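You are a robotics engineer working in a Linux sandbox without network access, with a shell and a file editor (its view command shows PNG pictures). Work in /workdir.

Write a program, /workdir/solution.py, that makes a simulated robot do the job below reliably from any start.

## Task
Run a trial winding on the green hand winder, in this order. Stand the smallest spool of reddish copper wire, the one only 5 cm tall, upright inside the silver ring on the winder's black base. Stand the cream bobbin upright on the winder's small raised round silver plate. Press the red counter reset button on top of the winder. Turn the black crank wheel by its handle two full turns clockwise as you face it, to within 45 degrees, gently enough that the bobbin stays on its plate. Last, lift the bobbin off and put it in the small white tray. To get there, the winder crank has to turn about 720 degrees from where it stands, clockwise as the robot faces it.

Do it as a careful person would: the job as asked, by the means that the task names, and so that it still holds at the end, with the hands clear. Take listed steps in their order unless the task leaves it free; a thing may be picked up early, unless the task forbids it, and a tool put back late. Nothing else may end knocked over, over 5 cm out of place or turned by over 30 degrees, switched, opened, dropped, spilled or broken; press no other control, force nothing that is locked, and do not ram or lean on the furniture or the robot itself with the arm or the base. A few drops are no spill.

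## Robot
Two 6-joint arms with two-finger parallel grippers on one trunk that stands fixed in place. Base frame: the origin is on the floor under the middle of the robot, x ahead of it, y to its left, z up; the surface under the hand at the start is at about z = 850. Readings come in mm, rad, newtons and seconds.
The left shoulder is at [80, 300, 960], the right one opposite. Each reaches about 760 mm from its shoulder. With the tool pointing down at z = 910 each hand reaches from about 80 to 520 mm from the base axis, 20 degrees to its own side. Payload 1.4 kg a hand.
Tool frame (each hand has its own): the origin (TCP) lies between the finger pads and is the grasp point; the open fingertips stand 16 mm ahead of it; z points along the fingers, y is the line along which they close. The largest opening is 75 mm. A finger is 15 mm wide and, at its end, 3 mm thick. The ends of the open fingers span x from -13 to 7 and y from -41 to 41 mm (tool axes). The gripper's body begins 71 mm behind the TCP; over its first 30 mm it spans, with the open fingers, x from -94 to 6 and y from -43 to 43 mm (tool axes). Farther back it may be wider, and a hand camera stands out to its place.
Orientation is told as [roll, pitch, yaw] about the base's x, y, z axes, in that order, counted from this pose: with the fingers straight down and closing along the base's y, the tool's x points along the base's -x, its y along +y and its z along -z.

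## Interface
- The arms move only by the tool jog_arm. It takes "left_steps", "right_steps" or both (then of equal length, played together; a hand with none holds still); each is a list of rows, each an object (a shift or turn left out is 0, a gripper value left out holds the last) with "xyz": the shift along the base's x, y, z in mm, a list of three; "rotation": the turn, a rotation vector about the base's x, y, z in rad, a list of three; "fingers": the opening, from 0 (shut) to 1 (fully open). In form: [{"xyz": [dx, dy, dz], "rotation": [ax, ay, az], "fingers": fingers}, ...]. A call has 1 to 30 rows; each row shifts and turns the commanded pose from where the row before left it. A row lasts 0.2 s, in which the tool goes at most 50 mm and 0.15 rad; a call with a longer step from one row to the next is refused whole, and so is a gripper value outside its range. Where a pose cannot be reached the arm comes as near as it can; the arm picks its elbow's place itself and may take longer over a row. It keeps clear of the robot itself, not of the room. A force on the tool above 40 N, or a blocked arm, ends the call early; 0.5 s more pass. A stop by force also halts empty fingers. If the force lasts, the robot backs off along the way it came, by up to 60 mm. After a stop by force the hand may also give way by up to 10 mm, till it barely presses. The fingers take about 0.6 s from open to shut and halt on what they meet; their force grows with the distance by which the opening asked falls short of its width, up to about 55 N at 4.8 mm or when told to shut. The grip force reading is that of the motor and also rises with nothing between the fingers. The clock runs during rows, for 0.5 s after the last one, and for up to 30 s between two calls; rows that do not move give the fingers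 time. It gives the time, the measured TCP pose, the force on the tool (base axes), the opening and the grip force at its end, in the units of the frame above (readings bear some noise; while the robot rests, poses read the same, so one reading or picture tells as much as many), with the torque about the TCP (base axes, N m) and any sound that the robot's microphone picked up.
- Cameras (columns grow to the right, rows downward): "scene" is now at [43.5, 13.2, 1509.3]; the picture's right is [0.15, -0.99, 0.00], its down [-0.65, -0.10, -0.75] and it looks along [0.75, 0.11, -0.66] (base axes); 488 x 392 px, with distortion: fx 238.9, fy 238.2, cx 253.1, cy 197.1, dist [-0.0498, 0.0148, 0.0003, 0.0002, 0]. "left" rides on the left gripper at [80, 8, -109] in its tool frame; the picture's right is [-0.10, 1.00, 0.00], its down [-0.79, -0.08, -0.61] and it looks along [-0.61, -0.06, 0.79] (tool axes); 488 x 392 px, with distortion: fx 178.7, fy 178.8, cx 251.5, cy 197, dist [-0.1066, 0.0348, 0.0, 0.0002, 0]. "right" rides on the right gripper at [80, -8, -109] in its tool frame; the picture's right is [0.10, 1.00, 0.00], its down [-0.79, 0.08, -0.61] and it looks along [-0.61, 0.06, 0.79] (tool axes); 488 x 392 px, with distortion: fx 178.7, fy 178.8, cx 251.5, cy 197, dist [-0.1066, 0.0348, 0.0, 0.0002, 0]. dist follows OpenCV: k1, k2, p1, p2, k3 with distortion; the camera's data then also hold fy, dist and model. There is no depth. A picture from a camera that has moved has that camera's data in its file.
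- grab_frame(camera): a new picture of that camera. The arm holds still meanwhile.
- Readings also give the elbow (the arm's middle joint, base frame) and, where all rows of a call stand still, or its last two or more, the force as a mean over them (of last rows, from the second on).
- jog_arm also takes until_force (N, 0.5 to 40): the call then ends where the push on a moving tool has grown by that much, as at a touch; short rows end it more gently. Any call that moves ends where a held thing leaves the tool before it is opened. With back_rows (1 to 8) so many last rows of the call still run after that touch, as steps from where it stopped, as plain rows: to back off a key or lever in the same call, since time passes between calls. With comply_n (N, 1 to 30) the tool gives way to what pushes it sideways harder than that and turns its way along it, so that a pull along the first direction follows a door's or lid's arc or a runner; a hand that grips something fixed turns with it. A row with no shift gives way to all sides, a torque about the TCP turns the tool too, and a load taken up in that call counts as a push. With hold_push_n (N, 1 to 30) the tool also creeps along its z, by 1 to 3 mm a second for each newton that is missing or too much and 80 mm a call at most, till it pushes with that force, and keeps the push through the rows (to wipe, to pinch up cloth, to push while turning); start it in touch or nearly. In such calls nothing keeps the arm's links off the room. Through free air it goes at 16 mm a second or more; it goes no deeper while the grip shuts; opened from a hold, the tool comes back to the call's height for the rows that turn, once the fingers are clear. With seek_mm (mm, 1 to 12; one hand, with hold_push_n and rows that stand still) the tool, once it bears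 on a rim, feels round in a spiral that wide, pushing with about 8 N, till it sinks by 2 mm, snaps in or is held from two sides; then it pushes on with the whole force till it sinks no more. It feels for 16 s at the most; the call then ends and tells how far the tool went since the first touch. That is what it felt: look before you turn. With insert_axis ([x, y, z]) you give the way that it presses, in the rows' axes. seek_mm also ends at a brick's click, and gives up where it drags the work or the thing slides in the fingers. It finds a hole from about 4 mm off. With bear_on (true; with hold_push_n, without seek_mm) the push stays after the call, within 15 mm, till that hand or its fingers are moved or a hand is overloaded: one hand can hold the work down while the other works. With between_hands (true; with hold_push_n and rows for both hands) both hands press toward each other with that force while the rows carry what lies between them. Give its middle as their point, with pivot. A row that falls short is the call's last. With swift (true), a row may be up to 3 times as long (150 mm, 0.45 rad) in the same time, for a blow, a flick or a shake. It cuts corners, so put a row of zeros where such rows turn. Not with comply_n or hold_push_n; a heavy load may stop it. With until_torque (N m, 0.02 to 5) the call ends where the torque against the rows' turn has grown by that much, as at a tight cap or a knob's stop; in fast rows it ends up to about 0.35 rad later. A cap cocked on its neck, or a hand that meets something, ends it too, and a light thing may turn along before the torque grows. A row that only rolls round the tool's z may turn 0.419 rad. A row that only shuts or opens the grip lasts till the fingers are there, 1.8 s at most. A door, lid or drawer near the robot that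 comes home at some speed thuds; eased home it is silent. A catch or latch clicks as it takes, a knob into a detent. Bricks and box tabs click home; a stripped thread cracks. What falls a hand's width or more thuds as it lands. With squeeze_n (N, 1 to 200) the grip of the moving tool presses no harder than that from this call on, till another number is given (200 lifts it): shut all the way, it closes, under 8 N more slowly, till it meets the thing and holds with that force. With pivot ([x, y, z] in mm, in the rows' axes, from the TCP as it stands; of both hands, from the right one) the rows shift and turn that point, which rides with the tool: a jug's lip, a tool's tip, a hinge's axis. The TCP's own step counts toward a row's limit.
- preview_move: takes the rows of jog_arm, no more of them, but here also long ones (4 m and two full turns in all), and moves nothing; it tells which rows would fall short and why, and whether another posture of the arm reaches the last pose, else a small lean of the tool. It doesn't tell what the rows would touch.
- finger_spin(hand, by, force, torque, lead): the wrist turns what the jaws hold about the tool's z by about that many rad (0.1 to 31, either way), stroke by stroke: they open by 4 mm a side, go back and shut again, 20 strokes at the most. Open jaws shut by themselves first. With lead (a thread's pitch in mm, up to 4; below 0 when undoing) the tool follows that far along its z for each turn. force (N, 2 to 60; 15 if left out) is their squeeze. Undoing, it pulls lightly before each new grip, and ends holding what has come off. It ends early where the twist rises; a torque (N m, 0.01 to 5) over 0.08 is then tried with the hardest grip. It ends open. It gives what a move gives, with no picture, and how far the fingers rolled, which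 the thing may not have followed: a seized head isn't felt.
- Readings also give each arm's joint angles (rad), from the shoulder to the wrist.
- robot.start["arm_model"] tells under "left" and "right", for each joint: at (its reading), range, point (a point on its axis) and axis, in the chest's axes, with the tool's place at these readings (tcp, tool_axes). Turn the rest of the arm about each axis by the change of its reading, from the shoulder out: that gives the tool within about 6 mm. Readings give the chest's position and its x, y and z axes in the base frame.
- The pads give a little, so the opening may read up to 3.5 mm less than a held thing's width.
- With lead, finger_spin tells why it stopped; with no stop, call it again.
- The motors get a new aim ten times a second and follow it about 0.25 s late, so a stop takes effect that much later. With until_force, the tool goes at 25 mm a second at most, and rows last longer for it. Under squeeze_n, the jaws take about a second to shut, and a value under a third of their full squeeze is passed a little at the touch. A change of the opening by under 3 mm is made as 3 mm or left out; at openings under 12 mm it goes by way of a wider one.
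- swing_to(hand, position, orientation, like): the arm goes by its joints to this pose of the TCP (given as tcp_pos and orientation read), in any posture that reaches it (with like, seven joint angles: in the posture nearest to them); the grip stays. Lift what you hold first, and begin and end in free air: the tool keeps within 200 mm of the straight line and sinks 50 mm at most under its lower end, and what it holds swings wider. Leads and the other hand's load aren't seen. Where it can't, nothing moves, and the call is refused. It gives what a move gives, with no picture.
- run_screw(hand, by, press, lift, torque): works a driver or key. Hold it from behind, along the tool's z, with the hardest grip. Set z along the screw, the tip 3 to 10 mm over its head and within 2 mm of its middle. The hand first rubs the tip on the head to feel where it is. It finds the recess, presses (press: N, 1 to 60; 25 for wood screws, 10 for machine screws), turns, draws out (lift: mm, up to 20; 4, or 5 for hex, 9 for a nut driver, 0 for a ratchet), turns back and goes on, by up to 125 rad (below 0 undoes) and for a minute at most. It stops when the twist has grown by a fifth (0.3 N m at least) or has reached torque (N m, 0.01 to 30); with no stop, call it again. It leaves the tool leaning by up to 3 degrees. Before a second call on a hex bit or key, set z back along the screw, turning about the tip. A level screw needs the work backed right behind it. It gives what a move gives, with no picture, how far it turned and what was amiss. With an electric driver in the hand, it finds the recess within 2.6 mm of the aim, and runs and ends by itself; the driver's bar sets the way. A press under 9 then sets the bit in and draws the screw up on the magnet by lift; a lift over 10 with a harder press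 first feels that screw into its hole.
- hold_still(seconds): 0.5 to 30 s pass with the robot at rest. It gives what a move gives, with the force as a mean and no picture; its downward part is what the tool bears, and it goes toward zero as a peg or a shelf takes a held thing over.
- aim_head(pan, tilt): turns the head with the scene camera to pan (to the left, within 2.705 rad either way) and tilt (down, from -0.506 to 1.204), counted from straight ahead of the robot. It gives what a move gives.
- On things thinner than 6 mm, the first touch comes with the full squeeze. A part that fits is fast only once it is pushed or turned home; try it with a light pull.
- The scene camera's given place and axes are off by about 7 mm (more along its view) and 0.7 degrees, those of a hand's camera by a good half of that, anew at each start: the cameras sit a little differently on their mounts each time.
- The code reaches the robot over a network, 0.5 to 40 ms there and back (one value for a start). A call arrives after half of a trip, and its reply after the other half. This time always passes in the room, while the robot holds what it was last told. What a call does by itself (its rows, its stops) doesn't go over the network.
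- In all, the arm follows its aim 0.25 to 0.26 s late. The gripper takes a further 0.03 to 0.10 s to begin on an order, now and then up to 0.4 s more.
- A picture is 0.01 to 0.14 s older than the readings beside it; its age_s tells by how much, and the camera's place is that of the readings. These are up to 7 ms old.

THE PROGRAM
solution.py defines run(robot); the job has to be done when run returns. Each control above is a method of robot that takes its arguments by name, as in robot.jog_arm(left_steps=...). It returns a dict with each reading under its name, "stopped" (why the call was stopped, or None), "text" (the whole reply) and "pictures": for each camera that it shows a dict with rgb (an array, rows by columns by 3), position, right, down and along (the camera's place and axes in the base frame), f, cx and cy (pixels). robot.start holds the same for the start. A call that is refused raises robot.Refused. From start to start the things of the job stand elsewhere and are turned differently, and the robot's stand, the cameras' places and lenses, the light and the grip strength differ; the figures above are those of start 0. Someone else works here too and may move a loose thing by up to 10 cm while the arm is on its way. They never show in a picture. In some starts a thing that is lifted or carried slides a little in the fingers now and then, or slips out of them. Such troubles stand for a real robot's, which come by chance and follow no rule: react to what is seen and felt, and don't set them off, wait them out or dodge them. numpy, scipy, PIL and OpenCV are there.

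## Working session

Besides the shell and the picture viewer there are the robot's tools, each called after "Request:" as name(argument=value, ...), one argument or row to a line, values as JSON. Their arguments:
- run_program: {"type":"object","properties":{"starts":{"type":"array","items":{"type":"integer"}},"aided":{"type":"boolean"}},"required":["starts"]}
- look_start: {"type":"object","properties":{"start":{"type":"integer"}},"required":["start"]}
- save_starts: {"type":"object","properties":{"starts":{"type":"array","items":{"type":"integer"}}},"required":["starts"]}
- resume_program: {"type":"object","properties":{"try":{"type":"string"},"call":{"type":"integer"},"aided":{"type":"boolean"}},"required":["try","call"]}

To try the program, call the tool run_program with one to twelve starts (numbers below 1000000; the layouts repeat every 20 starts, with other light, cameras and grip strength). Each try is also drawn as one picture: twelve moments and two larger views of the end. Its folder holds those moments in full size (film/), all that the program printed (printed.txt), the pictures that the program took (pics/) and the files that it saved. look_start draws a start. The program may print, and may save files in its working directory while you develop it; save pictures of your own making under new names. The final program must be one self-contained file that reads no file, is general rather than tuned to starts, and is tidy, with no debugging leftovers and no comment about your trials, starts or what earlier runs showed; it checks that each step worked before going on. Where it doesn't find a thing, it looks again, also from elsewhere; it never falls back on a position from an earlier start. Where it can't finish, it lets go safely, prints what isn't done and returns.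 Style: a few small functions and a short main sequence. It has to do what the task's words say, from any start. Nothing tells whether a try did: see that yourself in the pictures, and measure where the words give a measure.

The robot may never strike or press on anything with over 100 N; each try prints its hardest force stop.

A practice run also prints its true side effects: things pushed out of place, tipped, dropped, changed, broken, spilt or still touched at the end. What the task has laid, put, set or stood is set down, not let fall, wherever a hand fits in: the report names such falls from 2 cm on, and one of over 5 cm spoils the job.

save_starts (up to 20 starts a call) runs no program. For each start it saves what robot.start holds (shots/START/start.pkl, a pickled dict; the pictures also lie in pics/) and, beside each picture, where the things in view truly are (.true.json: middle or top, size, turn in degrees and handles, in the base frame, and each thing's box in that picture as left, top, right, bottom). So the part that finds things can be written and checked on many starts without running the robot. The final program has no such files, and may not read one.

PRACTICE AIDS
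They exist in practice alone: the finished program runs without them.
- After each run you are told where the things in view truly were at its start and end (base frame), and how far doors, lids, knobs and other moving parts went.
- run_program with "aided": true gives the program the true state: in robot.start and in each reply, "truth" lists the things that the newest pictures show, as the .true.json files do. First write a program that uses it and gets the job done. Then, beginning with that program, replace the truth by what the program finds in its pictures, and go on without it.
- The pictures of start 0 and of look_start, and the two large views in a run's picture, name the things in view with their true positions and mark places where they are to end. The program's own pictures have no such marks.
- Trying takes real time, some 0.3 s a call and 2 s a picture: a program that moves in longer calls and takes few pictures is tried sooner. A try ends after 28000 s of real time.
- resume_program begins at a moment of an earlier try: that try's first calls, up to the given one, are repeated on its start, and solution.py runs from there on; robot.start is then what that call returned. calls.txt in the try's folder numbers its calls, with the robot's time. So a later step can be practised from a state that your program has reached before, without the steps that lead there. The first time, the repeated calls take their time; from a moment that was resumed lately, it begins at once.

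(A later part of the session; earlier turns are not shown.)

```bash
cd /workdir; for s in 58 118 78; do echo "--- $s"; sed -n '/== set_down/,$p' runs/033_start$s/log.txt | grep -v "head\|locate\|find" | cut -c1-215 | head -24; done
```

```text
--- 58
[29 102s] == set_down right ring
[31 103s] look right 0.52 tool [ 502.1 -366.6  923. ] [-8.6 45.8  0.1] corr [-1.3  0.9 -0.1] [ 0.   0.1 -0.2] el 1.95
[31 103s]    load spool 0.58 322 gap 55.5 top in tool [-12.3   0.2  -3.2] lean 0.5 err [ 1.5 -0.5 -0.5] tilt 0 (n31)
[32 115s]       jog 30 tool [ 717.8 -203.5  953.7] lead [12.9  5.5 35.4] [ 0.3 -6.7  1.4] sag [13.6  2.3 46.8] el 0.84 cmd [ 0.2 -1.  -1.6 -3.9 -1.1 -0.6] F [-1.2 -1.  -2.2]
[34 116s] look right 0.44 tool [ 718.1 -210.6  948.5] [32.4 65.1 -0.5] corr [ 0.4 -7.1 -5.2] [-0.2  0.3 -0.5] el 0.84
[34 116s]    load spool 0.71 240 gap 55.5 top in tool [-12.6   0.1  -2.5] lean 18.4 err [2.2 1.3 0.6] tilt 19 (n34)
[35 118s]       jog 6 tool [ 727.3 -197.9  907.7] lead [16.2  5.2 38.2] [ 0.7 -7.   0.8] sag [15.2  2.8 46.4] el 0.74 cmd [ 0.2 -0.8 -2.3 -4.  -0.7 -0. ] F [-12.4  -1.1  -3.7]
[37 119s] look right 0.29 tool [ 727.3 -196.6  907.4] [33.5 63.5  0.1] corr [-0.   1.4 -0.3] [-0.1 -0.1 -0.1] el 0.74
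[37 119s]    load spool 0.57 132 gap 55.5 top in tool [-13.3  -0.2  -1.2] lean 16.3 err [4.2 2.9 0.2] tilt 17 (n37)
[39 120s] look right 0.30 tool [ 727.3 -196.4  907.4] [33.5 63.5  0.1] corr [ 0.1  0.2 -0. ] [-0.  0.  0.] el 0.74
[39 120s]    load spool 0.55 140 gap 55.5 top in tool [-13.2  -0.2  -1.4] lean 16.3 err [4.1 3.1 0.2] tilt 17 (n39)
[39 120s]    bring ring [ -5. -11.   0.] [ 726.  -198.3  903. ] [33.4 64.2  0. ]
[40 122s]       jog 3 tool [ 728.3 -198.   904. ] lead [12.8  1.4 41.1] [ 0.9 -6.6  0.8] sag [15.6  2.7 47.2] el 0.81 cmd [-0.2 -2.  -0.8 -3.9 -1.2  0.1] F [16.5  1.6 -3.3]
[41 123s]       jog 2 tool [ 728.6 -196.4  901.9] lead [ 8.1  2.1 16.4] [ 0.1 -3.4  0.4] sag [15.6  2.7 47.2] el 0.80 cmd [ 0.1 -0.5 -0.5 -2.4 -0.2 -0.2] F [-15.1  -0.2  -3. ]
[42 124s] REACH right hand out of reach, approached as far as the arm can: row 1 (row 1: the arm is stretched; short by 0.0 mm and 0.07 rad)
[44 128s]       jog 11 tool [ 699.6 -217.   966.2] lead [-1.4 -2.   6.7] [ 0.3 -4.   0.7] sag [-0.  0.  0.] el 0.94 cmd [-0.4 -3.4  7.4 -7.8 -1.1 -0.4] F [11.5  0.5  0.1]
[46 129s] look right 0.50 tool [ 700.6 -213.9  968. ] [33.1 64.4 -0.2] corr [1.  3.1 1.8] [ 0.1 -0.1  0.1] el 0.94
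[46 129s]    see spool 0.49 155 shift [ 3.4  5.4 -0.1] lean 2.7 err [ 7.4  3.4 -0.1] tilt 0 (n46)
[46 129s] == let_go
--- 118
[30 85s] == set_down right ring
[32 86s] look right 0.54 tool [ 489.7 -373.3  921.5] [-10.5  58.4  -0.8] corr [-2.1 -2.2 -0.2] [-0.3  0.1 -0.4] el 2.19
[32 86s]    load spool 0.69 330 gap 54.9 top in tool [-7.6  0.6 -4.5] lean 1.0 err [ 4.5 -1.7  0.8] tilt 0 (n32)
[34 98s]       jog 39 tool [ 713.6 -183.2  948. ] lead [11.4  4.5 41.1] [ 1.5 -6.7 -0.8] sag [13.2  1.6 48.3] el 0.68 cmd [ 0.3 -1.6 -1.3 -3.9  1.1  0.3] F [-9.9 -3.3 -4.7]
[36 99s] look right 0.64 tool [ 710.7 -186.5  941.7] [-14.4  65.7   0.3] corr [-2.9 -3.2 -6.3] [-0.5  0.3 -0.4] el 0.68
[36 99s]    load spool 0.68 335 gap 54.7 top in tool [-7.7  0.6 -4.1] lean 6.0 err [ 0.3 -0.5  1. ] tilt 7 (n36)
[37 101s]       jog 5 tool [ 722.2 -186.3  911.7] lead [13.8  2.  39.7] [ 1.5 -7.3 -0.3] sag [13.8  1.6 48.2] el 0.47 cmd [-0.  -2.9  2.2 -6.7  0.5 -0.2] F [ 2.3  0.9 -2.6]
[39 102s] look right 0.45 tool [ 716.9 -184.5  910.8] [-14.5  65.1  -0.3] corr [-5.3  1.8 -0.9] [-0.  -0.6  0.2] el 0.47
[39 102s]    load spool 0.70 247 gap 54.7 top in tool [-8.1  0.7 -3.4] lean 4.8 err [0.8 0.3 0.1] tilt 6 (n39)
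[41 103s] look right 0.45 tool [ 716.7 -185.   910.6] [-14.3  65.1  -0.3] corr [-0.2 -0.4 -0.2] [-0.   0.   0.2] el 0.48
[41 103s]    load spool 0.67 245 gap 54.7 top in tool [-8.   0.7 -3.5] lean 4.8 err [ 0.5 -0.2  0.9] tilt 6 (n41)
[41 103s]    bring ring [0. 0. 0.] [ 724.8 -185.6  903. ] [-14.3  65.3   0. ]
[42 105s]       jog 6 tool [ 717.7 -185.1  902.7] lead [11.9  0.1 34.1] [ 1.4 -6.  -0.6] sag [14.6  1.9 49. ] el 0.57 cmd [-0.1 -2.   0.5 -4.6  0.5  0.1] F [ 8.2  2.6 -2.4]
[43 106s]       jog 2 tool [ 717.6 -185.3  900.5] lead [ 6.2  1.1 17.8] [ 0.7 -2.7 -0.2] sag [14.9  2.  49.4] el 0.64 cmd [-0.  -0.5 -1.1 -1.1  0.1  0.1] F [ 2.6  0.8 -2.3]
[46 111s]       jog 13 tool [ 678.8 -173.6  974.8] lead [-1.1  3.2  9.2] [ 0.3 -1.2 -0.3] sag [-0. -0. -0.] el 0.97 cmd [ 0.4 -1.   0.6 -0.6  0.6  0.3] F [13.   3.5  0.8]
[48 112s] look right 0.63 tool [ 688.4 -174.1  976.6] [-14.3  68.9   1.5] corr [ 9.6 -0.5  1.8] [-0.2  0.1 -0.6] el 0.97
[48 112s]    see spool 0.46 197 shift [-7.9  1.9  0.5] lean 0.8 err [-1.9 -0.2  0.5] tilt 0 (n48)
[48 112s] == let_go
--- 78
[44 155s] == set_down right ring
[46 156s] look right 0.00 tool [ 448.7 -420.5  925.2] [-41.3  57.6   0. ] corr [0.1 0.  0. ] [ 0. -0.  0.] el 2.30
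[46 156s]    load spool 0.63 322 gap 54.8 top in tool [-11.9   0.2  -3.2] lean 0.6 err [ 6.4 -1.1  1.4] tilt 1 (n46)
[48 167s]       jog 39 tool [ 728.9 -175.4  949. ] lead [12.8  5.2 36.3] [ 1.4 -6.8 -0.1] sag [13.5  1.7 47.2] el 0.73 cmd [ 0.3 -1.6 -0.1 -5.3  0.5 -0.3] F [-1.9 -1.2 -2.6]
[50 168s] look right 0.67 tool [ 722.8 -180.8  942.3] [-14.   64.3  -0.2] corr [-6.  -5.4 -6.6] [-0.5  0.8  0.2] el 0.74
[50 168s]    load spool 0.66 312 gap 54.8 top in tool [-12.    0.5  -2.9] lean 5.8 err [-0.2 -0.2  1. ] tilt 7 (n50)
[51 170s]       jog 6 tool [ 741.6 -177.7  911.6] lead [12.9  1.3 32.8] [ 1.6 -6.4 -0.5] sag [13.9  1.7 48.4] el 0.50 cmd [-0.1 -2.1  1.5 -5.9  0.4  0.1] F [11.   3.3 -2.9]
[53 172s] look right 0.47 tool [ 737.6 -176.4  909.1] [-13.5  65.   -0.1] corr [-4.   1.2 -2.5] [-0.2 -0.6  0.7] el 0.51
[53 172s]    load spool 0.64 232 gap 54.8 top in tool [-12.4   0.7  -2.1] lean 6.1 err [2.4 0.1 0.9] tilt 7 (n53)
[55 173s] look right 0.50 tool [ 737.9 -176.9  908.8] [-13.1  65.   -0.1] corr [ 0.3 -0.5 -0.3] [ 0.  -0.   0.4] el 0.51
[55 173s]    load spool 0.65 230 gap 54.8 top in tool [-12.4   0.4  -2.1] lean 6.1 err [ 2.7 -0.5  0.6] tilt 7 (n55)
[55 173s]    bring ring [0. 0. 0.] [ 740.1 -177.8  899.7] [-14.   64.2   0. ]
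[56 175s]       jog 5 tool [ 733.1 -179.4  897.7] lead [13.5  1.  40.1] [ 1.4 -6.3 -0.8] sag [15.1  2.  47.7] el 0.63 cmd [-0.  -1.4 -1.8 -3.1  0.8  0.2] F [-15.7  -3.8  -3.7]
[57 176s]       jog 3 tool [ 731.8 -179.8  896.6] lead [ 6.8  1.1 11.7] [ 0.8 -2.8 -0.2] sag [15.3  2.  47.6] el 0.66 cmd [-0.1 -0.4  0.1 -2.5  0.1  0.1] F [-7.8 -0.7 -0.2]
[58 178s] REACH right hand out of reach, approached as far as the arm can: row 1 (row 1: the arm is stretched; short by 0.0 mm and 0.052 rad)
[60 182s]       jog 12 tool [ 694.5 -166.9  945. ] lead [-0.9  2.8 17.6] [ 1.3 -4.1 -0.4] sag [-0. -0. -0.] el 0.90 cmd [ 0.4 -3.8  5.9 -6.1  0.7  0.4] F [-5.4 -2.3 -4. ]
[62 183s] look right 0.67 tool [ 699.9 -167.9  945.4] [-14.6  62.9  -0.8] corr [ 5.4 -0.9  0.5] [-0.1  0.5 -1.2] el 0.90
[62 183s]    see spool 0.67 192 shift [-11.    0.6   0. ] lean 0.5 err [-1.  -0.4  0. ] tilt 0 (n62)
[62 183s] == let_go
```

```bash
cd /workdir; ls; wc -l src/*.py; cat dev/build.sh; ls runs | tail -5
```

```text
__pycache__
dev
pics
runs
shots
solution.py
src
src_bak1
src_bak2
src_bak3
start0
   49 src/10_head.py
  113 src/20_models.py
  198 src/30_view.py
  135 src/40_find.py
  267 src/50_arm.py
  158 src/60_plan.py
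  173 src/70_cell.py
  134 src/75_carry.py
  164 src/80_winder.py
   79 src/90_main.py
 1470 total
#!/bin/bash
cd /workdir; cat src/[1-9]*.py "$@" > solution.py; python3 -m py_compile solution.py && wc -l solution.py
032_start96
032_start98
033_start118
033_start58
033_start78
```

```bash
cd /workdir; cat src/10_head.py src/50_arm.py
```

```text
"""Run a trial winding on the green hand winder.

Things are found by fitting the outlines of simple solid models to the pictures. The head camera
gives the layout; a hand's own camera guides each grasp and set-down, because the arms' readings
are a few degrees off. Lengths are in mm, poses are 4 x 4 matrices in the base frame.
"""
import itertools

import cv2
import numpy as np
from scipy.ndimage import gaussian_filter1d, map_coordinates
from scipy.spatial import ConvexHull
from scipy.spatial.transform import Rotation

X, Y, Z = np.eye(3)
BENCH = 850.0


# ---------------------------------------------------------------- poses

def pose(place=(0, 0, 0), turn=(0, 0, 0)):
    """The pose with this place and this rotation vector (degrees)."""
    result = np.eye(4)
    result[:3, :3] = Rotation.from_rotvec(np.radians(np.asarray(turn, float))).as_matrix()
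    result[:3, 3] = place
    return result


def apply(frame, points):
    return np.asarray(points, float) @ frame[:3, :3].T + frame[:3, 3]


def inverse(frame):
    return np.linalg.inv(frame)


def turn_of(frame):
    return np.degrees(Rotation.from_matrix(frame[:3, :3]).as_rotvec())


def heading(vector):
    """Degrees from x to the vector, as seen from above."""
    return np.degrees(np.arctan2(vector[1], vector[0]))


def unit(vectors):
    return vectors / np.maximum(np.linalg.norm(vectors, axis=-1, keepdims=True), 1e-9)


# ---------------------------------------------------------------- arms

FULL_GAP, EMPTY_GAP = 75.0, 25.0
FINGERTIPS = np.array([(7.5, -38.5, 15.5), (7.5, 38.5, 15.5)])
PINCH = {"spool": np.array([-10, 0, -4]), "bobbin": np.array([-7, 0, -1])}   # where the pads meet a flange
FINGERS_DOWN = pose(turn=180 * Y)
TURNING = [0, 1, 3, 4, 5, 6]
JOINT_PLAY = np.array([3, 11, 8, 7, 3, 2]) / 1000       # rad by which a moving joint trails its aim
JOINT_GIVE = np.array([0, 9, 18, 72, 72, 72]) / 1e6     # rad by which a joint yields to 1 N mm
JOINT_PACE = np.array([6, 5, 6, 10, 10, 14]) / 100      # rad a row; faster joints trail more
JOINT_DOUBT = np.radians([0.5, 0.5, 0.7, 2.0, 2.0, 2.0])  # likely error of a joint's reading


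class Trouble(Exception):
    """A step did not go as it should."""


def aimed(place, yaw, tilt):
    """A tool pose with level jaws whose fingers lean by tilt from straight down toward yaw."""
    return pose(place, yaw * Z) @ pose(turn=-tilt * Y) @ FINGERS_DOWN


def between(start, end, step):
    """Poses from start (left out) to end, at most step mm and a matching turn apart."""
    shift, turn = (end - start)[:3, 3], turn_of(end @ inverse(start))
    count = int(max(np.linalg.norm(shift) / step, np.linalg.norm(turn) / (0.2 * step))) + 1
    return [pose(start[:3, 3] + share * shift, share * turn) @ pose(turn=turn_of(start))
            for share in np.arange(1, count + 1) / count]


def difference(frame, origin):
    """Shift (mm) and rotation vector (rad) from origin to frame."""
    return np.r_[(frame - origin)[:3, 3], np.radians(turn_of(frame @ inverse(origin)))]


def stepped(frame, step):
    """The pose after a shift (mm) and a turn (rad) about its own origin."""
    result = pose(turn=np.degrees(step[3:])) @ frame
    result[:3, 3] = frame[:3, 3] + step[:3]
    return result


class Arm:
    """One arm. Its poses are true ones: the readings, corrected by what its camera has seen."""

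    def __init__(self, robot, side):
        self.robot, self.side = robot, side
        self.outward = 1 if side == "left" else -1
        model, chest = robot.start["arm_model"][side], pose(robot.start["chest position"])
        chest[:3, :3] = np.array(robot.start["chest axes"]).T
        self.zero, self.limits = np.array(model["at"])[TURNING], np.array(model["range"])[TURNING]
        self.points = apply(chest, model["point"])[TURNING]
        self.axes = unit(np.array(model["axis"])[TURNING] @ chest[:3, :3].T)
        self.home = pose(apply(chest, model["tcp"]))
        self.home[:3, :3] = Rotation.from_matrix(chest[:3, :3] @ np.array(model["tool_axes"]).T).as_matrix()
        self.bias, self.offset, self.trend = np.zeros(6), np.zeros(3), np.zeros(6)
        self.mount, self.load, self.calibrated, self.clicked, self.bumps = None, None, False, False, 0
        self.read(robot.start)
        self.command = self.reading

    def chain(self, joints):
        """The tool's pose, and a point and the direction of each joint's axis."""
        frame, points, axes = np.eye(4), [], []
        for point, axis, turn in zip(self.points, self.axes, joints - self.zero):
            points.append(apply(frame, point))
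            axes.append(frame[:3, :3] @ axis)
            swing = np.eye(4)
            swing[:3, :3] = cv2.Rodrigues(axis * turn)[0]
            swing[:3, 3] = point - swing[:3, :3] @ point
            frame = frame @ swing
        return frame @ self.home, np.array(points), np.array(axes)

    def invert(self, target, joints):
        """Joint angles near the given ones for a pose of the chain, or None."""
        stretched = 0
        for _ in range(25):
            frame, points, axes = self.chain(joints)
            error = difference(target, frame) * [1, 1, 1, 200, 200, 200]
            if np.abs(error).max() < 0.02:
                return joints
            slope = np.c_[np.cross(axes, frame[:3, 3] - points), 200 * axes]
            change = np.linalg.solve(slope @ slope.T + 4 * np.eye(6), slope @ error)
            joints = joints + change / max(1.0, np.abs(change).max() / 0.4)
            stretched += joints[2] < 0.3
            joints[2] = max(joints[2], 0.3)
            if stretched > 3:
                break
        return None

    def solve(self, target):
        """The joint readings at which the tool is truly at target, and the angle (rad) that they have to spare."""
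        yaw = self.outward * np.radians(self.bearing(target[:3, 3]))
        joints = self.invert(pose(-self.offset) @ target, np.array([-yaw, 0.6, 1.4, 0, np.pi / 2, 0]))
        if joints is None:
            return None, -np.inf
        joints = joints - self.bias
        room = np.minimum(joints - self.limits[:, 0], self.limits[:, 1] - joints)
        return joints, min(3 * (room.min() - 0.02), joints[2] - 0.45, 2.7 - joints[2])

    def nearest(self, target):
        """Joint readings for target, or for a pose some mm short of it if that keeps the elbow bent; else None."""
        for short in range(0, 21, 2):
            joints, spare = self.solve(pose(short * unit(self.points[0] - target[:3, 3])) @ target)
            if spare > -0.1 and joints[2] > 0.55:
                return joints
        return None

    def bearing(self, place):
        """Yaw in degrees from the shoulder to a place."""
        return heading(place - self.points[0])

    def read(self, reply):
        read = {key[len(self.side) + 1:]: value for key, value in reply.items() if key.startswith(self.side)}
        self.reading = pose(read["tcp_pos"], np.degrees(Rotation.from_euler("xyz", read["orientation"]).as_rotvec()))
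        self.reading = self.reading @ FINGERS_DOWN
        self.gap = read["finger_gap"]
        self.clicked |= "click" in str(reply.get("heard"))
        joints = np.array(read["joint angles"])[TURNING]
        exact = self.invert(self.reading, joints)
        self.joints = joints if exact is None else exact
        return reply

    @property
    def tool(self):
        return pose(self.offset) @ self.chain(self.joints + self.bias)[0]

    @property
    def lead(self):
        """How far the commanded pose lies beyond the one reached: the soft arm pushes in proportion."""
        return difference(self.command, self.reading)

    @property
    def weight(self):
        return WEIGHTS[self.load[0]] if self.load else 0.0

    def bearing_up(self, joints):
        """The joint angles to command so that the load's weight pulls the arm down to the given ones."""
        tool, points, axes = self.chain(joints)
        return joints + JOINT_GIVE * (np.cross(tool[:3, 3] - points, self.weight * Z) * axes).sum(1)

    @property
    def sag(self):
        """The lead that it takes to carry the load."""
        return difference(self.chain(self.bearing_up(self.joints))[0], self.reading)

    def jog(self, steps, **options):
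        """Send steps (shift and turn), a row each; gives why the call stopped early, or None."""
        for first in range(0, len(steps), 30):
            rows = [{"xyz": step[:3].tolist(), "rotation": step[3:].tolist()} for step in steps[first:first + 30]]
            reply = self.read(self.robot.jog_arm(**{self.side + "_steps": rows}, **options))
            stopped = reply["stopped"] or ("a pose was out of reach" if "out of reach" in reply["text"] else None)
            if stopped:
                self.command, self.trend = self.reading, np.zeros(6)
                return stopped
            for step in steps[first:first + 30]:
                self.command = stepped(self.command, step)
        return None

    def relax(self, lead):
        """Stop pushing: take the command back till it leads the hand by no more than it did in free air."""
        path = [self.command] + between(self.command, stepped(self.reading, lead), 15)
        self.jog([difference(b, a) for a, b in zip(path, path[1:])])

    def follow(self, path, **options):
        """Go through the poses, a row each. A joint that turns back is first given its play."""
        mark, before, steps = self.joints, self.joints, []
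        last = self.chain(self.bearing_up(self.joints) + self.trend * JOINT_PLAY)[0]
        for target in path:
            joints = self.nearest(target)
            if joints is None:
                raise Trouble(f"the {self.side} hand can't reach {target[:3, 3].round()}")
            moved = np.abs(joints - mark) > JOINT_PLAY / 3
            self.trend, mark = np.where(moved, np.sign(joints - mark), self.trend), np.where(moved, joints, mark)
            aim = self.chain(self.bearing_up(joints) + self.trend * JOINT_PLAY)[0]
            step = difference(aim, last)
            count = 1 + int(max(np.linalg.norm(step[:3]) / 48, np.linalg.norm(step[3:]) / 0.14,
                                *np.abs(joints - before) / JOINT_PACE))
            steps += [step / count] * count
            last, before = aim, joints
        return self.jog(steps, **options)

    def move(self, *targets, step=20):
        """Go straight from pose to pose. A stop is trouble, unless a load's sag was taken for a block at the end."""
        ends = (self.tool,) + targets
        stopped = self.follow([frame for a, b in zip(ends, targets) for frame in between(a, b, step)])
        short = np.linalg.norm((targets[-1] - self.tool)[:3, 3])
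        if stopped and not ("blocked" in stopped and short < 2 * self.sag[2]):
            self.bumps += "left the tool" not in stopped
            raise Trouble(stopped)

    def settle(self, target, across, up, step=6):
        """Move to target, and take out what the joints' friction leaves till the hand is within so many mm."""
        for _ in range(5):
            if (np.abs(difference(target, self.tool)) < [across, across, up] + [0.025 + across / 100] * 3).all():
                return
            self.move(target, step=step)
        if np.linalg.norm((target - self.tool)[:2, 3]) > across + 4:
            raise Trouble(f"the {self.side} hand doesn't get to {target[:3, 3].round()}")

    def grip(self, gap, **options):
        self.read(self.robot.jog_arm(**{self.side + "_steps": [{"fingers": min(gap / FULL_GAP, 1.0)}]}, **options))

    def links(self):
        """The arm as it hides things from the head camera."""
        _, points, _ = self.chain(self.joints)
        spine = [points[1], points[2], points[3], apply(self.tool, (-44, 0, -75))]
        return [([rod("hidden", a, b, 55, 8) for a, b in zip(spine, spine[1:])], np.eye(4)),
                ([rod("hidden", (0, 0, -118), (100, 0, -112), 22, 8)], self.tool)] + self.in_view()

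    def in_view(self):
        """The hand and its load, as they hide things from its own camera."""
        held = [(MODELS[self.load[0]], self.tool @ self.load[1])] if self.load else []
        return [(hand_model(self.gap), self.tool)] + held

    def picture(self):
        self.read(self.robot.hold_still(seconds=0.5))
        view = View(self.robot.grab_frame(camera=self.side)["pictures"][self.side])
        if self.mount is None:
            self.mount = inverse(self.reading) @ view.pose
        view.pose = self.tool @ self.mount
        return view

    def look(self, layout, search=14, doubt=0.6):
        """Take a picture and correct the tool's pose by where the winder shows in it."""
        view = self.picture()
        view.learn(bodies(layout) + self.in_view())
        _, points, axes = self.chain(self.joints + self.bias)
        joints = np.c_[np.cross(points + self.offset, axes), axes]
        free = doubt * np.vstack([JOINT_DOUBT[:, None] * joints, np.diag([8, 8, 4, 0, 0, 0])[:3]])
        motion, view.score, length = fit(view, bodies(layout, "winder"),
                                         bodies(layout, but=["winder"]) + self.in_view(), free, search)
        if view.score < 0.25 or length < 150:
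            view.score = 0.0
            return view
        true = inverse(motion) @ self.tool
        for _ in range(2):
            error = difference(true, self.tool)
            amounts = np.linalg.pinv(free.T) @ np.r_[error[:3] - np.cross(error[3:], true[:3, 3]), error[3:]]
            self.bias += doubt * JOINT_DOUBT * amounts[:6]
            self.offset += doubt * np.array([8, 8, 4]) * amounts[6:]
        view.pose = self.tool @ self.mount
        return view

    def check_mount(self):
        """Set the camera's place on the hand by the open fingertips; tells whether they showed against the wall."""
        view = self.picture()
        view.pose = self.mount
        rays = view.rays([fingertip(view, guess) for guess in view.project(FINGERTIPS)])
        across = np.eye(3) - rays[:, :, None] * rays[:, None, :]
        eye = np.linalg.solve(across.sum(0), np.einsum("nij,nj->i", across, FINGERTIPS))
        miss = np.einsum("nij,nj->ni", across, FINGERTIPS - eye)
        if np.linalg.norm(eye - view.eye) > 25 or np.linalg.norm(miss) > 2:
            return False
        self.mount = pose(eye - view.eye) @ self.mount
        return True


def fingertip(view, guess):
    """The pixel of the dark finger's point near guess; the fingers point up in a hand's picture."""
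    column, row = np.round(guess).astype(int) - [14, 16]
    patch = cv2.resize(view.image[row:row + 33, column:column + 29, 0], None, fx=4, fy=4)
    dark = patch < (np.percentile(patch, 3) + np.median(patch[:24])) / 2
    labels = cv2.connectedComponents(dark.astype(np.uint8))[1]
    rows, columns = np.nonzero(labels == np.bincount(labels[-1][dark[-1]], minlength=1).argmax())
    return (np.array([columns[rows < rows.min() + 6].mean(), rows.min()]) + 0.5) / 4 - 0.5 + [column, row]
```

```bash
cd /workdir; cat src/60_plan.py src/70_cell.py
```

```text
# ---------------------------------------------------------------- planning

def hand_balls(arm, gap, load):
    """Balls (x, y, z, radius) that fill the hand, its camera and its load, in the tool frame."""
    finger = [(5, 2, 13, 3), (-10, 2, 10, 3), (3, 4, -8, 5), (-18, 4, -8, 5), (2, 7, -28, 8), (-30, 7, -30, 8),
              (2, 13, -52, 12), (3, 15, -68, 13), (-50, 12, -54, 12), (-84, 13, -65, 13)]
    balls = [(x, side * (y + gap / 2), z, r) for x, y, z, r in finger for side in (-1, 1)]
    balls += [(x, y, -86, 16) for x in (-80, -40, -2) for y in (-30, 0, 30)]
    balls += [(-44, 0, -130, 32), (-44, 0, -170, 34), (-85, 0, -160, 36), (-44, 0, -240, 42)]
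    balls += [(x, 0, -118, 9) for x in (0, 20, 40, 60)] + [(83, 8 * arm.outward, -112, 18)]
    if load:
        name, grasp = load
        rim = [(24 * np.cos(a), 24 * np.sin(a), z) for a in np.arange(12) * np.pi / 6 for z in (3, HEIGHTS[name] - 3)]
        balls += [(*point, 4) for point in apply(grasp, rim)]
    return np.array(balls, float)


def clearances(arm, tools, obstacles, gap, load=None):
    """For each tool pose, the least room between the hand and the obstacles."""
    balls = hand_balls(arm, gap, load)
    centres = np.array([apply(tool, balls[:, :3]) for tool in tools])
    room = centres[..., 2] - BENCH
    for parts, frame in obstacles:
        local = apply(inverse(frame), centres)
        for part in parts:
            room = np.minimum(room, part.distance(local))
    return (room - balls[:, 3]).min(1)


def backed(tool, up, back):
    """The pose raised, and drawn back level from where the fingers point."""
    return pose(up * Z - back * unit(np.cross(tool[:3, 1], Z))) @ tool


def above(tool, height):
    """The pose raised; beyond the first 15 mm it is also drawn back, which saves reach."""
    return backed(tool, height, max(0, height - 15) / 2)


def way_out(tool):
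    """The poses by which the open fingers leave a thing: first up, then up and back."""
    return [above(tool, 15), above(tool, 35), pose(55 * Z - 50 * tool[:3, 2] * [1, 1, 0]) @ tool]


def plan_way(arm, layout, goal, margin):
    """The corners of a short, low way to goal that keeps the margin as well as it can, and the room at goal."""
    start, obstacles = arm.tool, bodies(layout)
    ends = clearances(arm, [start, goal], obstacles, arm.gap, arm.load)
    lowest, bound, best = min(start[2, 3], goal[2, 3]), np.inf, None
    ways = itertools.product([0, 10, 20, 30, *range(40, 301, 20)], (0, 40, 90), (0, 40, 90, 140))
    for cost, rise, first, second in sorted((2 * rise + a + b, rise, a, b) for rise, a, b in ways):
        if cost >= bound:
            break
        corners = [backed(end, max(0, lowest + rise - end[2, 3]), back)
                   for end, back in ((start, first), (goal, second))] + [goal]
        path = [frame for a, b in zip([start] + corners, corners) for frame in between(a, b, 20)]
        places = np.array([frame[:3, 3] for frame in path])
        wanted = np.min([room - 2 + 0.3 * np.linalg.norm(places - end[:3, 3], axis=1)
                         for room, end in zip(ends, (start, goal))], axis=0)
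        room = clearances(arm, path, obstacles, arm.gap, arm.load)
        cost += np.sum(np.maximum(np.minimum(wanted, margin) - room, 0) ** 2)
        if (cost < bound and (room > np.minimum(wanted, 6)).all()
                and all(arm.solve(frame)[1] > 0 for frame in corners + path[::2])):
            bound, best = cost, corners
    if best is None:
        raise Trouble(f"the {arm.side} hand finds no free way to {goal[:3, 3].round()}")
    return best, ends[1]


def travel(arm, layout, goal, margin=30):
    """Go to goal round everything; before a narrow place, correct the hand's pose by a look."""
    corners, room = plan_way(arm, layout, goal, margin + 15 * arm.bumps)
    if room < 25 and arm.calibrated and np.linalg.norm((goal - corners[1])[:3, 3]) > 30:
        arm.move(*corners[:2])
        arm.look(layout)
        corners = corners[1:]
    arm.move(*corners)


def feasible(arm, tools, obstacles, margin, gap=FULL_GAP, spare=0.3):
    """Whether the empty hand is clear of the obstacles, and within easy reach, at all these poses."""
    return (clearances(arm, tools, obstacles, gap).min() > margin
            and all(arm.solve(tool)[1] > spare for tool in tools))


def strain(arm, tool, obstacles, bound):
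    """The cost of coming down to a pose, which grows as room and reach get scarce; infinite beyond bound."""
    tools = [tool] + way_out(tool)
    room = clearances(arm, tools, obstacles, FULL_GAP).min()
    cost = 3 * max(0, 9 - room)
    if room < 3 or cost >= bound:
        return np.inf
    spare = min(arm.solve(tool)[1] for tool in tools)
    cost += 60 * max(0, 0.3 - spare)
    return cost if spare > 0.05 and cost < bound else np.inf


def turns(arm, place, widest):
    """Yaws from which a hand might come at a place, the most natural first."""
    return [arm.bearing(place) + turn for turn in sorted(range(-widest, widest + 1, 8), key=abs)]


def grasp_poses(arm, name, frame, tilt):
    """Tool poses that pinch the rim of the flange that is, or is to become, the upper one."""
    centre, axis, top = middle(name, frame), frame[:3, 2], (HEIGHTS[name] / 2 - 2.5) * Z
    if lean(frame) < 45:
        ways = [(np.degrees(np.cross(Z, axis)), yaw, tilt) for yaw in turns(arm, centre, 72)]
    else:
        ways = [(90 * unit(np.cross(Z, end)), heading(way * end) + roll, way * tilt)
                for roll, way, end in itertools.product((0, -14, 14), (1, -1), (axis, -axis))]
    return [pose(centre, turn) @ aimed(top, yaw, tilt) @ pose(-PINCH[name]) for turn, yaw, tilt in ways]


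def standing(name, tool, frame):
    """The thing's pose in the tool frame, with its axis toward the flange in the fingers."""
    grasp = inverse(tool) @ frame
    flipped = grasp @ pose(HEIGHTS[name] * Z, 180 * X)
    return max(grasp, flipped, key=lambda way: np.linalg.norm(way[:3, 3]))


def set_down_pose(grasp, spot, yaw, tilt):
    """The tool pose at which the load's rim touches down so that it settles with its middle on spot."""
    tool = aimed((0, 0, 0), yaw, tilt)
    load = tool @ grasp
    down = unit(load[:3, 2] * load[2, 2] - Z)
    return pose(spot - load[:3, 3] - FLANGE_RADIUS * (down - unit(down * [1, 1, 0]))) @ tool


def plan_set_down(arm, layout, name, grasp, spots, bound):
    """The easiest set-down, best upright and on the first spot: its cost, and (lean, spot, yaw, tilt) or None."""
    level, best = 90 - np.degrees(np.arctan2(-grasp[2, 2], -grasp[0, 2])), None
    for spot, extra in itertools.product(range(len(spots)), sorted(range(-33, 34, 3), key=abs)):
        for rank, yaw in enumerate(turns(arm, spots[spot], 56 if level > 10 else 104)):
            cost = abs(extra) + rank / 3 + 6 * bool(spot)
            if cost < bound:
                tool = set_down_pose(grasp, spots[spot], yaw, level + extra)
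                cost += strain(arm, tool, bodies(layout, but=[name]), bound - cost)
            if cost < bound:
                bound, best = cost, (abs(extra), spot, yaw, level + extra)
    return bound, best


def plan_grasp(arm, layout, name, spots, bound):
    """The easiest grasp from which a thing can be set down on one of the spots: its cost, and the pose or None."""
    best = None
    for tilt in sorted(range(22, 119, 3), key=lambda tilt: abs(tilt - 61)):
        cheapest, grasp = bound, None
        for rank, tool in enumerate(grasp_poses(arm, name, layout[name], tilt)):
            cost = rank / 3 + strain(arm, tool, bodies(layout, but=[name]), cheapest - rank / 3)
            if cost < cheapest:
                cheapest, grasp = cost, tool
        if grasp is not None:
            cost, plan = plan_set_down(arm, layout, name, standing(name, grasp, layout[name]), spots, bound - cheapest)
            if plan:
                bound, best = cheapest + cost, grasp
    return bound, best




# ---------------------------------------------------------------- looking round

SEEN = 0.3      # the share of an outline that counts as seeing a thing
FOUND = {"spool": 0.3, "bobbin": 0.45, "tray": 0.45}     # the same, where it might be anywhere
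GAZES = [(-0.1, 0.85), (0.3, 0.7), (-0.5, 0.75), (0.0, 1.1)]     # the head's pan and tilt
CLOSE_VIEWS = [(50, 105, 38), (90, 115, 56), (85, 90, 68), (110, 85, 78), (20, 190, 25)]    # back, up, tilt


def rest_pose(arm):
    return aimed((330, 490 * arm.outward, 1020), 35 * arm.outward, 20)


def is_parked(arm):
    return np.linalg.norm((rest_pose(arm) - arm.tool)[:3, 3]) < 50


class Cell:
    """The robot, and where it last saw the things on the bench."""

    def __init__(self, robot):
        self.robot, self.layout = robot, {}
        self.arms = [Arm(robot, "right"), Arm(robot, "left")]
        self.placed, self.unsure, self.done = set(), set(), set()
        self.crank, self.crank_end = 0.0, None

    def holder(self, name):
        return next((arm for arm in self.arms if arm.load and arm.load[0] == name), None)

    def park(self, arm):
        """Take a hand aside, out of the other's way and of the head camera's view."""
        if is_parked(arm):
            return
        if self.layout:
            travel(arm, self.layout, rest_pose(arm), margin=40)
        else:
            arm.move(pose(100 * Z) @ arm.tool, rest_pose(arm))

    def ready(self, arm):
        """Make room for an arm and, at its first use, measure its errors in front of the winder."""
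        for other in self.arms:
            if other is not arm:
                self.park(other)
        for place in ((-200, -130 + 110 * arm.outward, 225), (-240, -130 + 170 * arm.outward, 260),
                      (-170, -130 + 60 * arm.outward, 240)):
            if not arm.calibrated:
                spot, aim = apply(self.layout["winder"], [place, (60, -140, 0)])
                yaw = (heading(aim - spot) + arm.bearing(spot)) / 2
                travel(arm, self.layout, aimed(spot + 40 * Z, yaw, 74), margin=45)
                if arm.check_mount():
                    arm.move(aimed(spot, yaw, 58))
                    arm.look(self.layout, search=44, doubt=1.5)
                    arm.calibrated = arm.look(self.layout).score > SEEN
        if not arm.calibrated:
            raise Trouble(f"the {arm.side} hand's camera doesn't find its fingertips and the winder")

    def head_view(self, gaze):
        """A head picture whose pose is corrected by the winder; None if that doesn't show."""
        self.robot.aim_head(pan=gaze[0], tilt=gaze[1])
        self.robot.hold_still(seconds=0.5)
        view = View(self.robot.grab_frame(camera="scene")["pictures"]["scene"])
        if not self.layout:
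            frame = find_winder(view)
            if frame is None:
                return None
            self.layout.update(winder=frame, bench=frame, handle=frame, button=frame)
        view.hiding = [body for arm in self.arms for body in arm.links()]
        view.learn(bodies(self.layout) + view.hiding)
        motion, score, _ = fit(view, bodies(self.layout, "winder"), bodies(self.layout, but=["winder"]) + view.hiding,
                               freedoms(view.eye, 6, 0.7), 6)
        view.pose = inverse(motion) @ view.pose
        return view if score > 0.25 else None

    def hand_view(self, arm):
        view = arm.look(self.layout)
        view.hiding = arm.in_view()
        return view

    def close_views(self, name):
        """Views by the hands' cameras of the place where a thing was last seen."""
        centre = middle(name, self.layout[name])
        for (back, up, tilt), arm in itertools.product(CLOSE_VIEWS, self.arms):
            tools = [backed(aimed(centre, yaw, tilt), up, back) for yaw in turns(arm, centre, 24)]
            tool = next((tool for tool in tools if feasible(arm, [tool], bodies(self.layout), 25, spare=0.2)), None)
            if tool is not None and not arm.load:
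                self.ready(arm)
                travel(arm, self.layout, tool, margin=40)
                yield self.hand_view(arm)

    def views(self, names):
        """Views in which to look for things: the head's in several directions, then the hands'."""
        for gaze in GAZES:
            yield self.head_view(gaze)
        for name in names & set(self.layout):
            yield from self.close_views(name)
        for arm, shift in itertools.product(self.arms if self.layout else [], (0, 200)):
            self.ready(arm)
            spot = np.array([400, (300 - shift) * arm.outward, 1120])
            travel(arm, self.layout, aimed(spot, arm.bearing(spot), 15))
            yield self.hand_view(arm)

    def locate(self, view, name, within):
        """Look for a loose thing where it was, then within a distance of there; tells whether it shows."""
        known, score = self.layout.get(name), 0.0
        if known is not None:
            frame, score = confirm(view, self.layout, name, known)
        if score < FOUND[name] + 0.1:
            frame, score = find(view, self.layout, name, within)
        if score < FOUND[name]:
            return False
        if known is None or np.linalg.norm(middle(name, frame) - middle(name, known)) > 12:
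            self.layout[name] = frame
            if lean(frame) > 45:
                self.unsure.add(name)
        return True

    def survey(self):
        """With the hands out of the way, find the loose things that are neither held nor seen to be placed."""
        missing = {name for name in HEIGHTS if name not in self.placed and not self.holder(name)}
        for arm in self.arms:
            self.park(arm)
        for within in (300, np.inf):
            for view in self.views(missing):
                missing -= {name for name in HEIGHTS if name in missing and view and self.locate(view, name, within)}
                if not missing:
                    return
        raise Trouble("can't find the " + (" and the ".join(sorted(missing)) if self.layout else "winder"))

    def glance(self):
        """Note loose things that have been moved, as far as the arms let the head camera see them."""
        view = self.head_view(GAZES[0])
        for name in HEIGHTS:
            if view and name not in self.placed and in_sight(view, self.layout, name):
                self.locate(view, name, 150)

    def inspect(self, name):
        """Settle from close by where a thing is, and whether it stands, leans or lies."""
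        for view in self.close_views(name):
            frame, score = find(view, self.layout, name, 100)
            leaning, loose, length = refit(view, self.layout, name, frame, view.hiding, 8, 12, 14)
            if loose > score + 0.07 and length > 60:
                frame, score = leaning, loose
            if score > max(FOUND[name], 0.4):
                self.layout[name] = frame
                self.unsure.discard(name)
                return
        raise Trouble(f"can't see how the {name} stands")

    def see(self, arm, name):
        """Measure a thing with the hand's camera; gives its shift from where it was thought to be."""
        view = self.hand_view(arm)
        frame, score, length = refit(view, self.layout, name, self.layout[name], view.hiding, (9, 9, 5), (2, 2, 6), 14)
        if score < SEEN or length < 60:
            self.placed.discard(name)
            self.unsure.add(name)
            self.locate(view, name, 150)
            raise Trouble(f"the {name} is not where it was")
        shift, self.layout[name] = middle(name, frame) - middle(name, self.layout[name]), frame
        return shift

    def see_load(self, arm):
        """Measure how the load sits in the fingers: it may have slid, or swung about the pads."""
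        name, grasp = arm.load
        view, best = arm.look(self.layout), SEEN
        if arm.gap < EMPTY_GAP:
            raise Trouble(f"the {name} has slipped out")
        for swing, drop in itertools.product((0, -30, 30, -60, 60), (0, 10, 20)):
            if best < 0.45:
                guess = pose(-drop * Z) @ arm.tool @ pose(PINCH[name], swing * Y) @ pose(-PINCH[name]) @ grasp
                frame, score, _ = refit(view, self.layout, name, guess, arm.in_view()[:1], 7, 14, 14)
                if score > best + 0.1 * bool(swing or drop):
                    best, arm.load = score, (name, inverse(arm.tool) @ frame)
```

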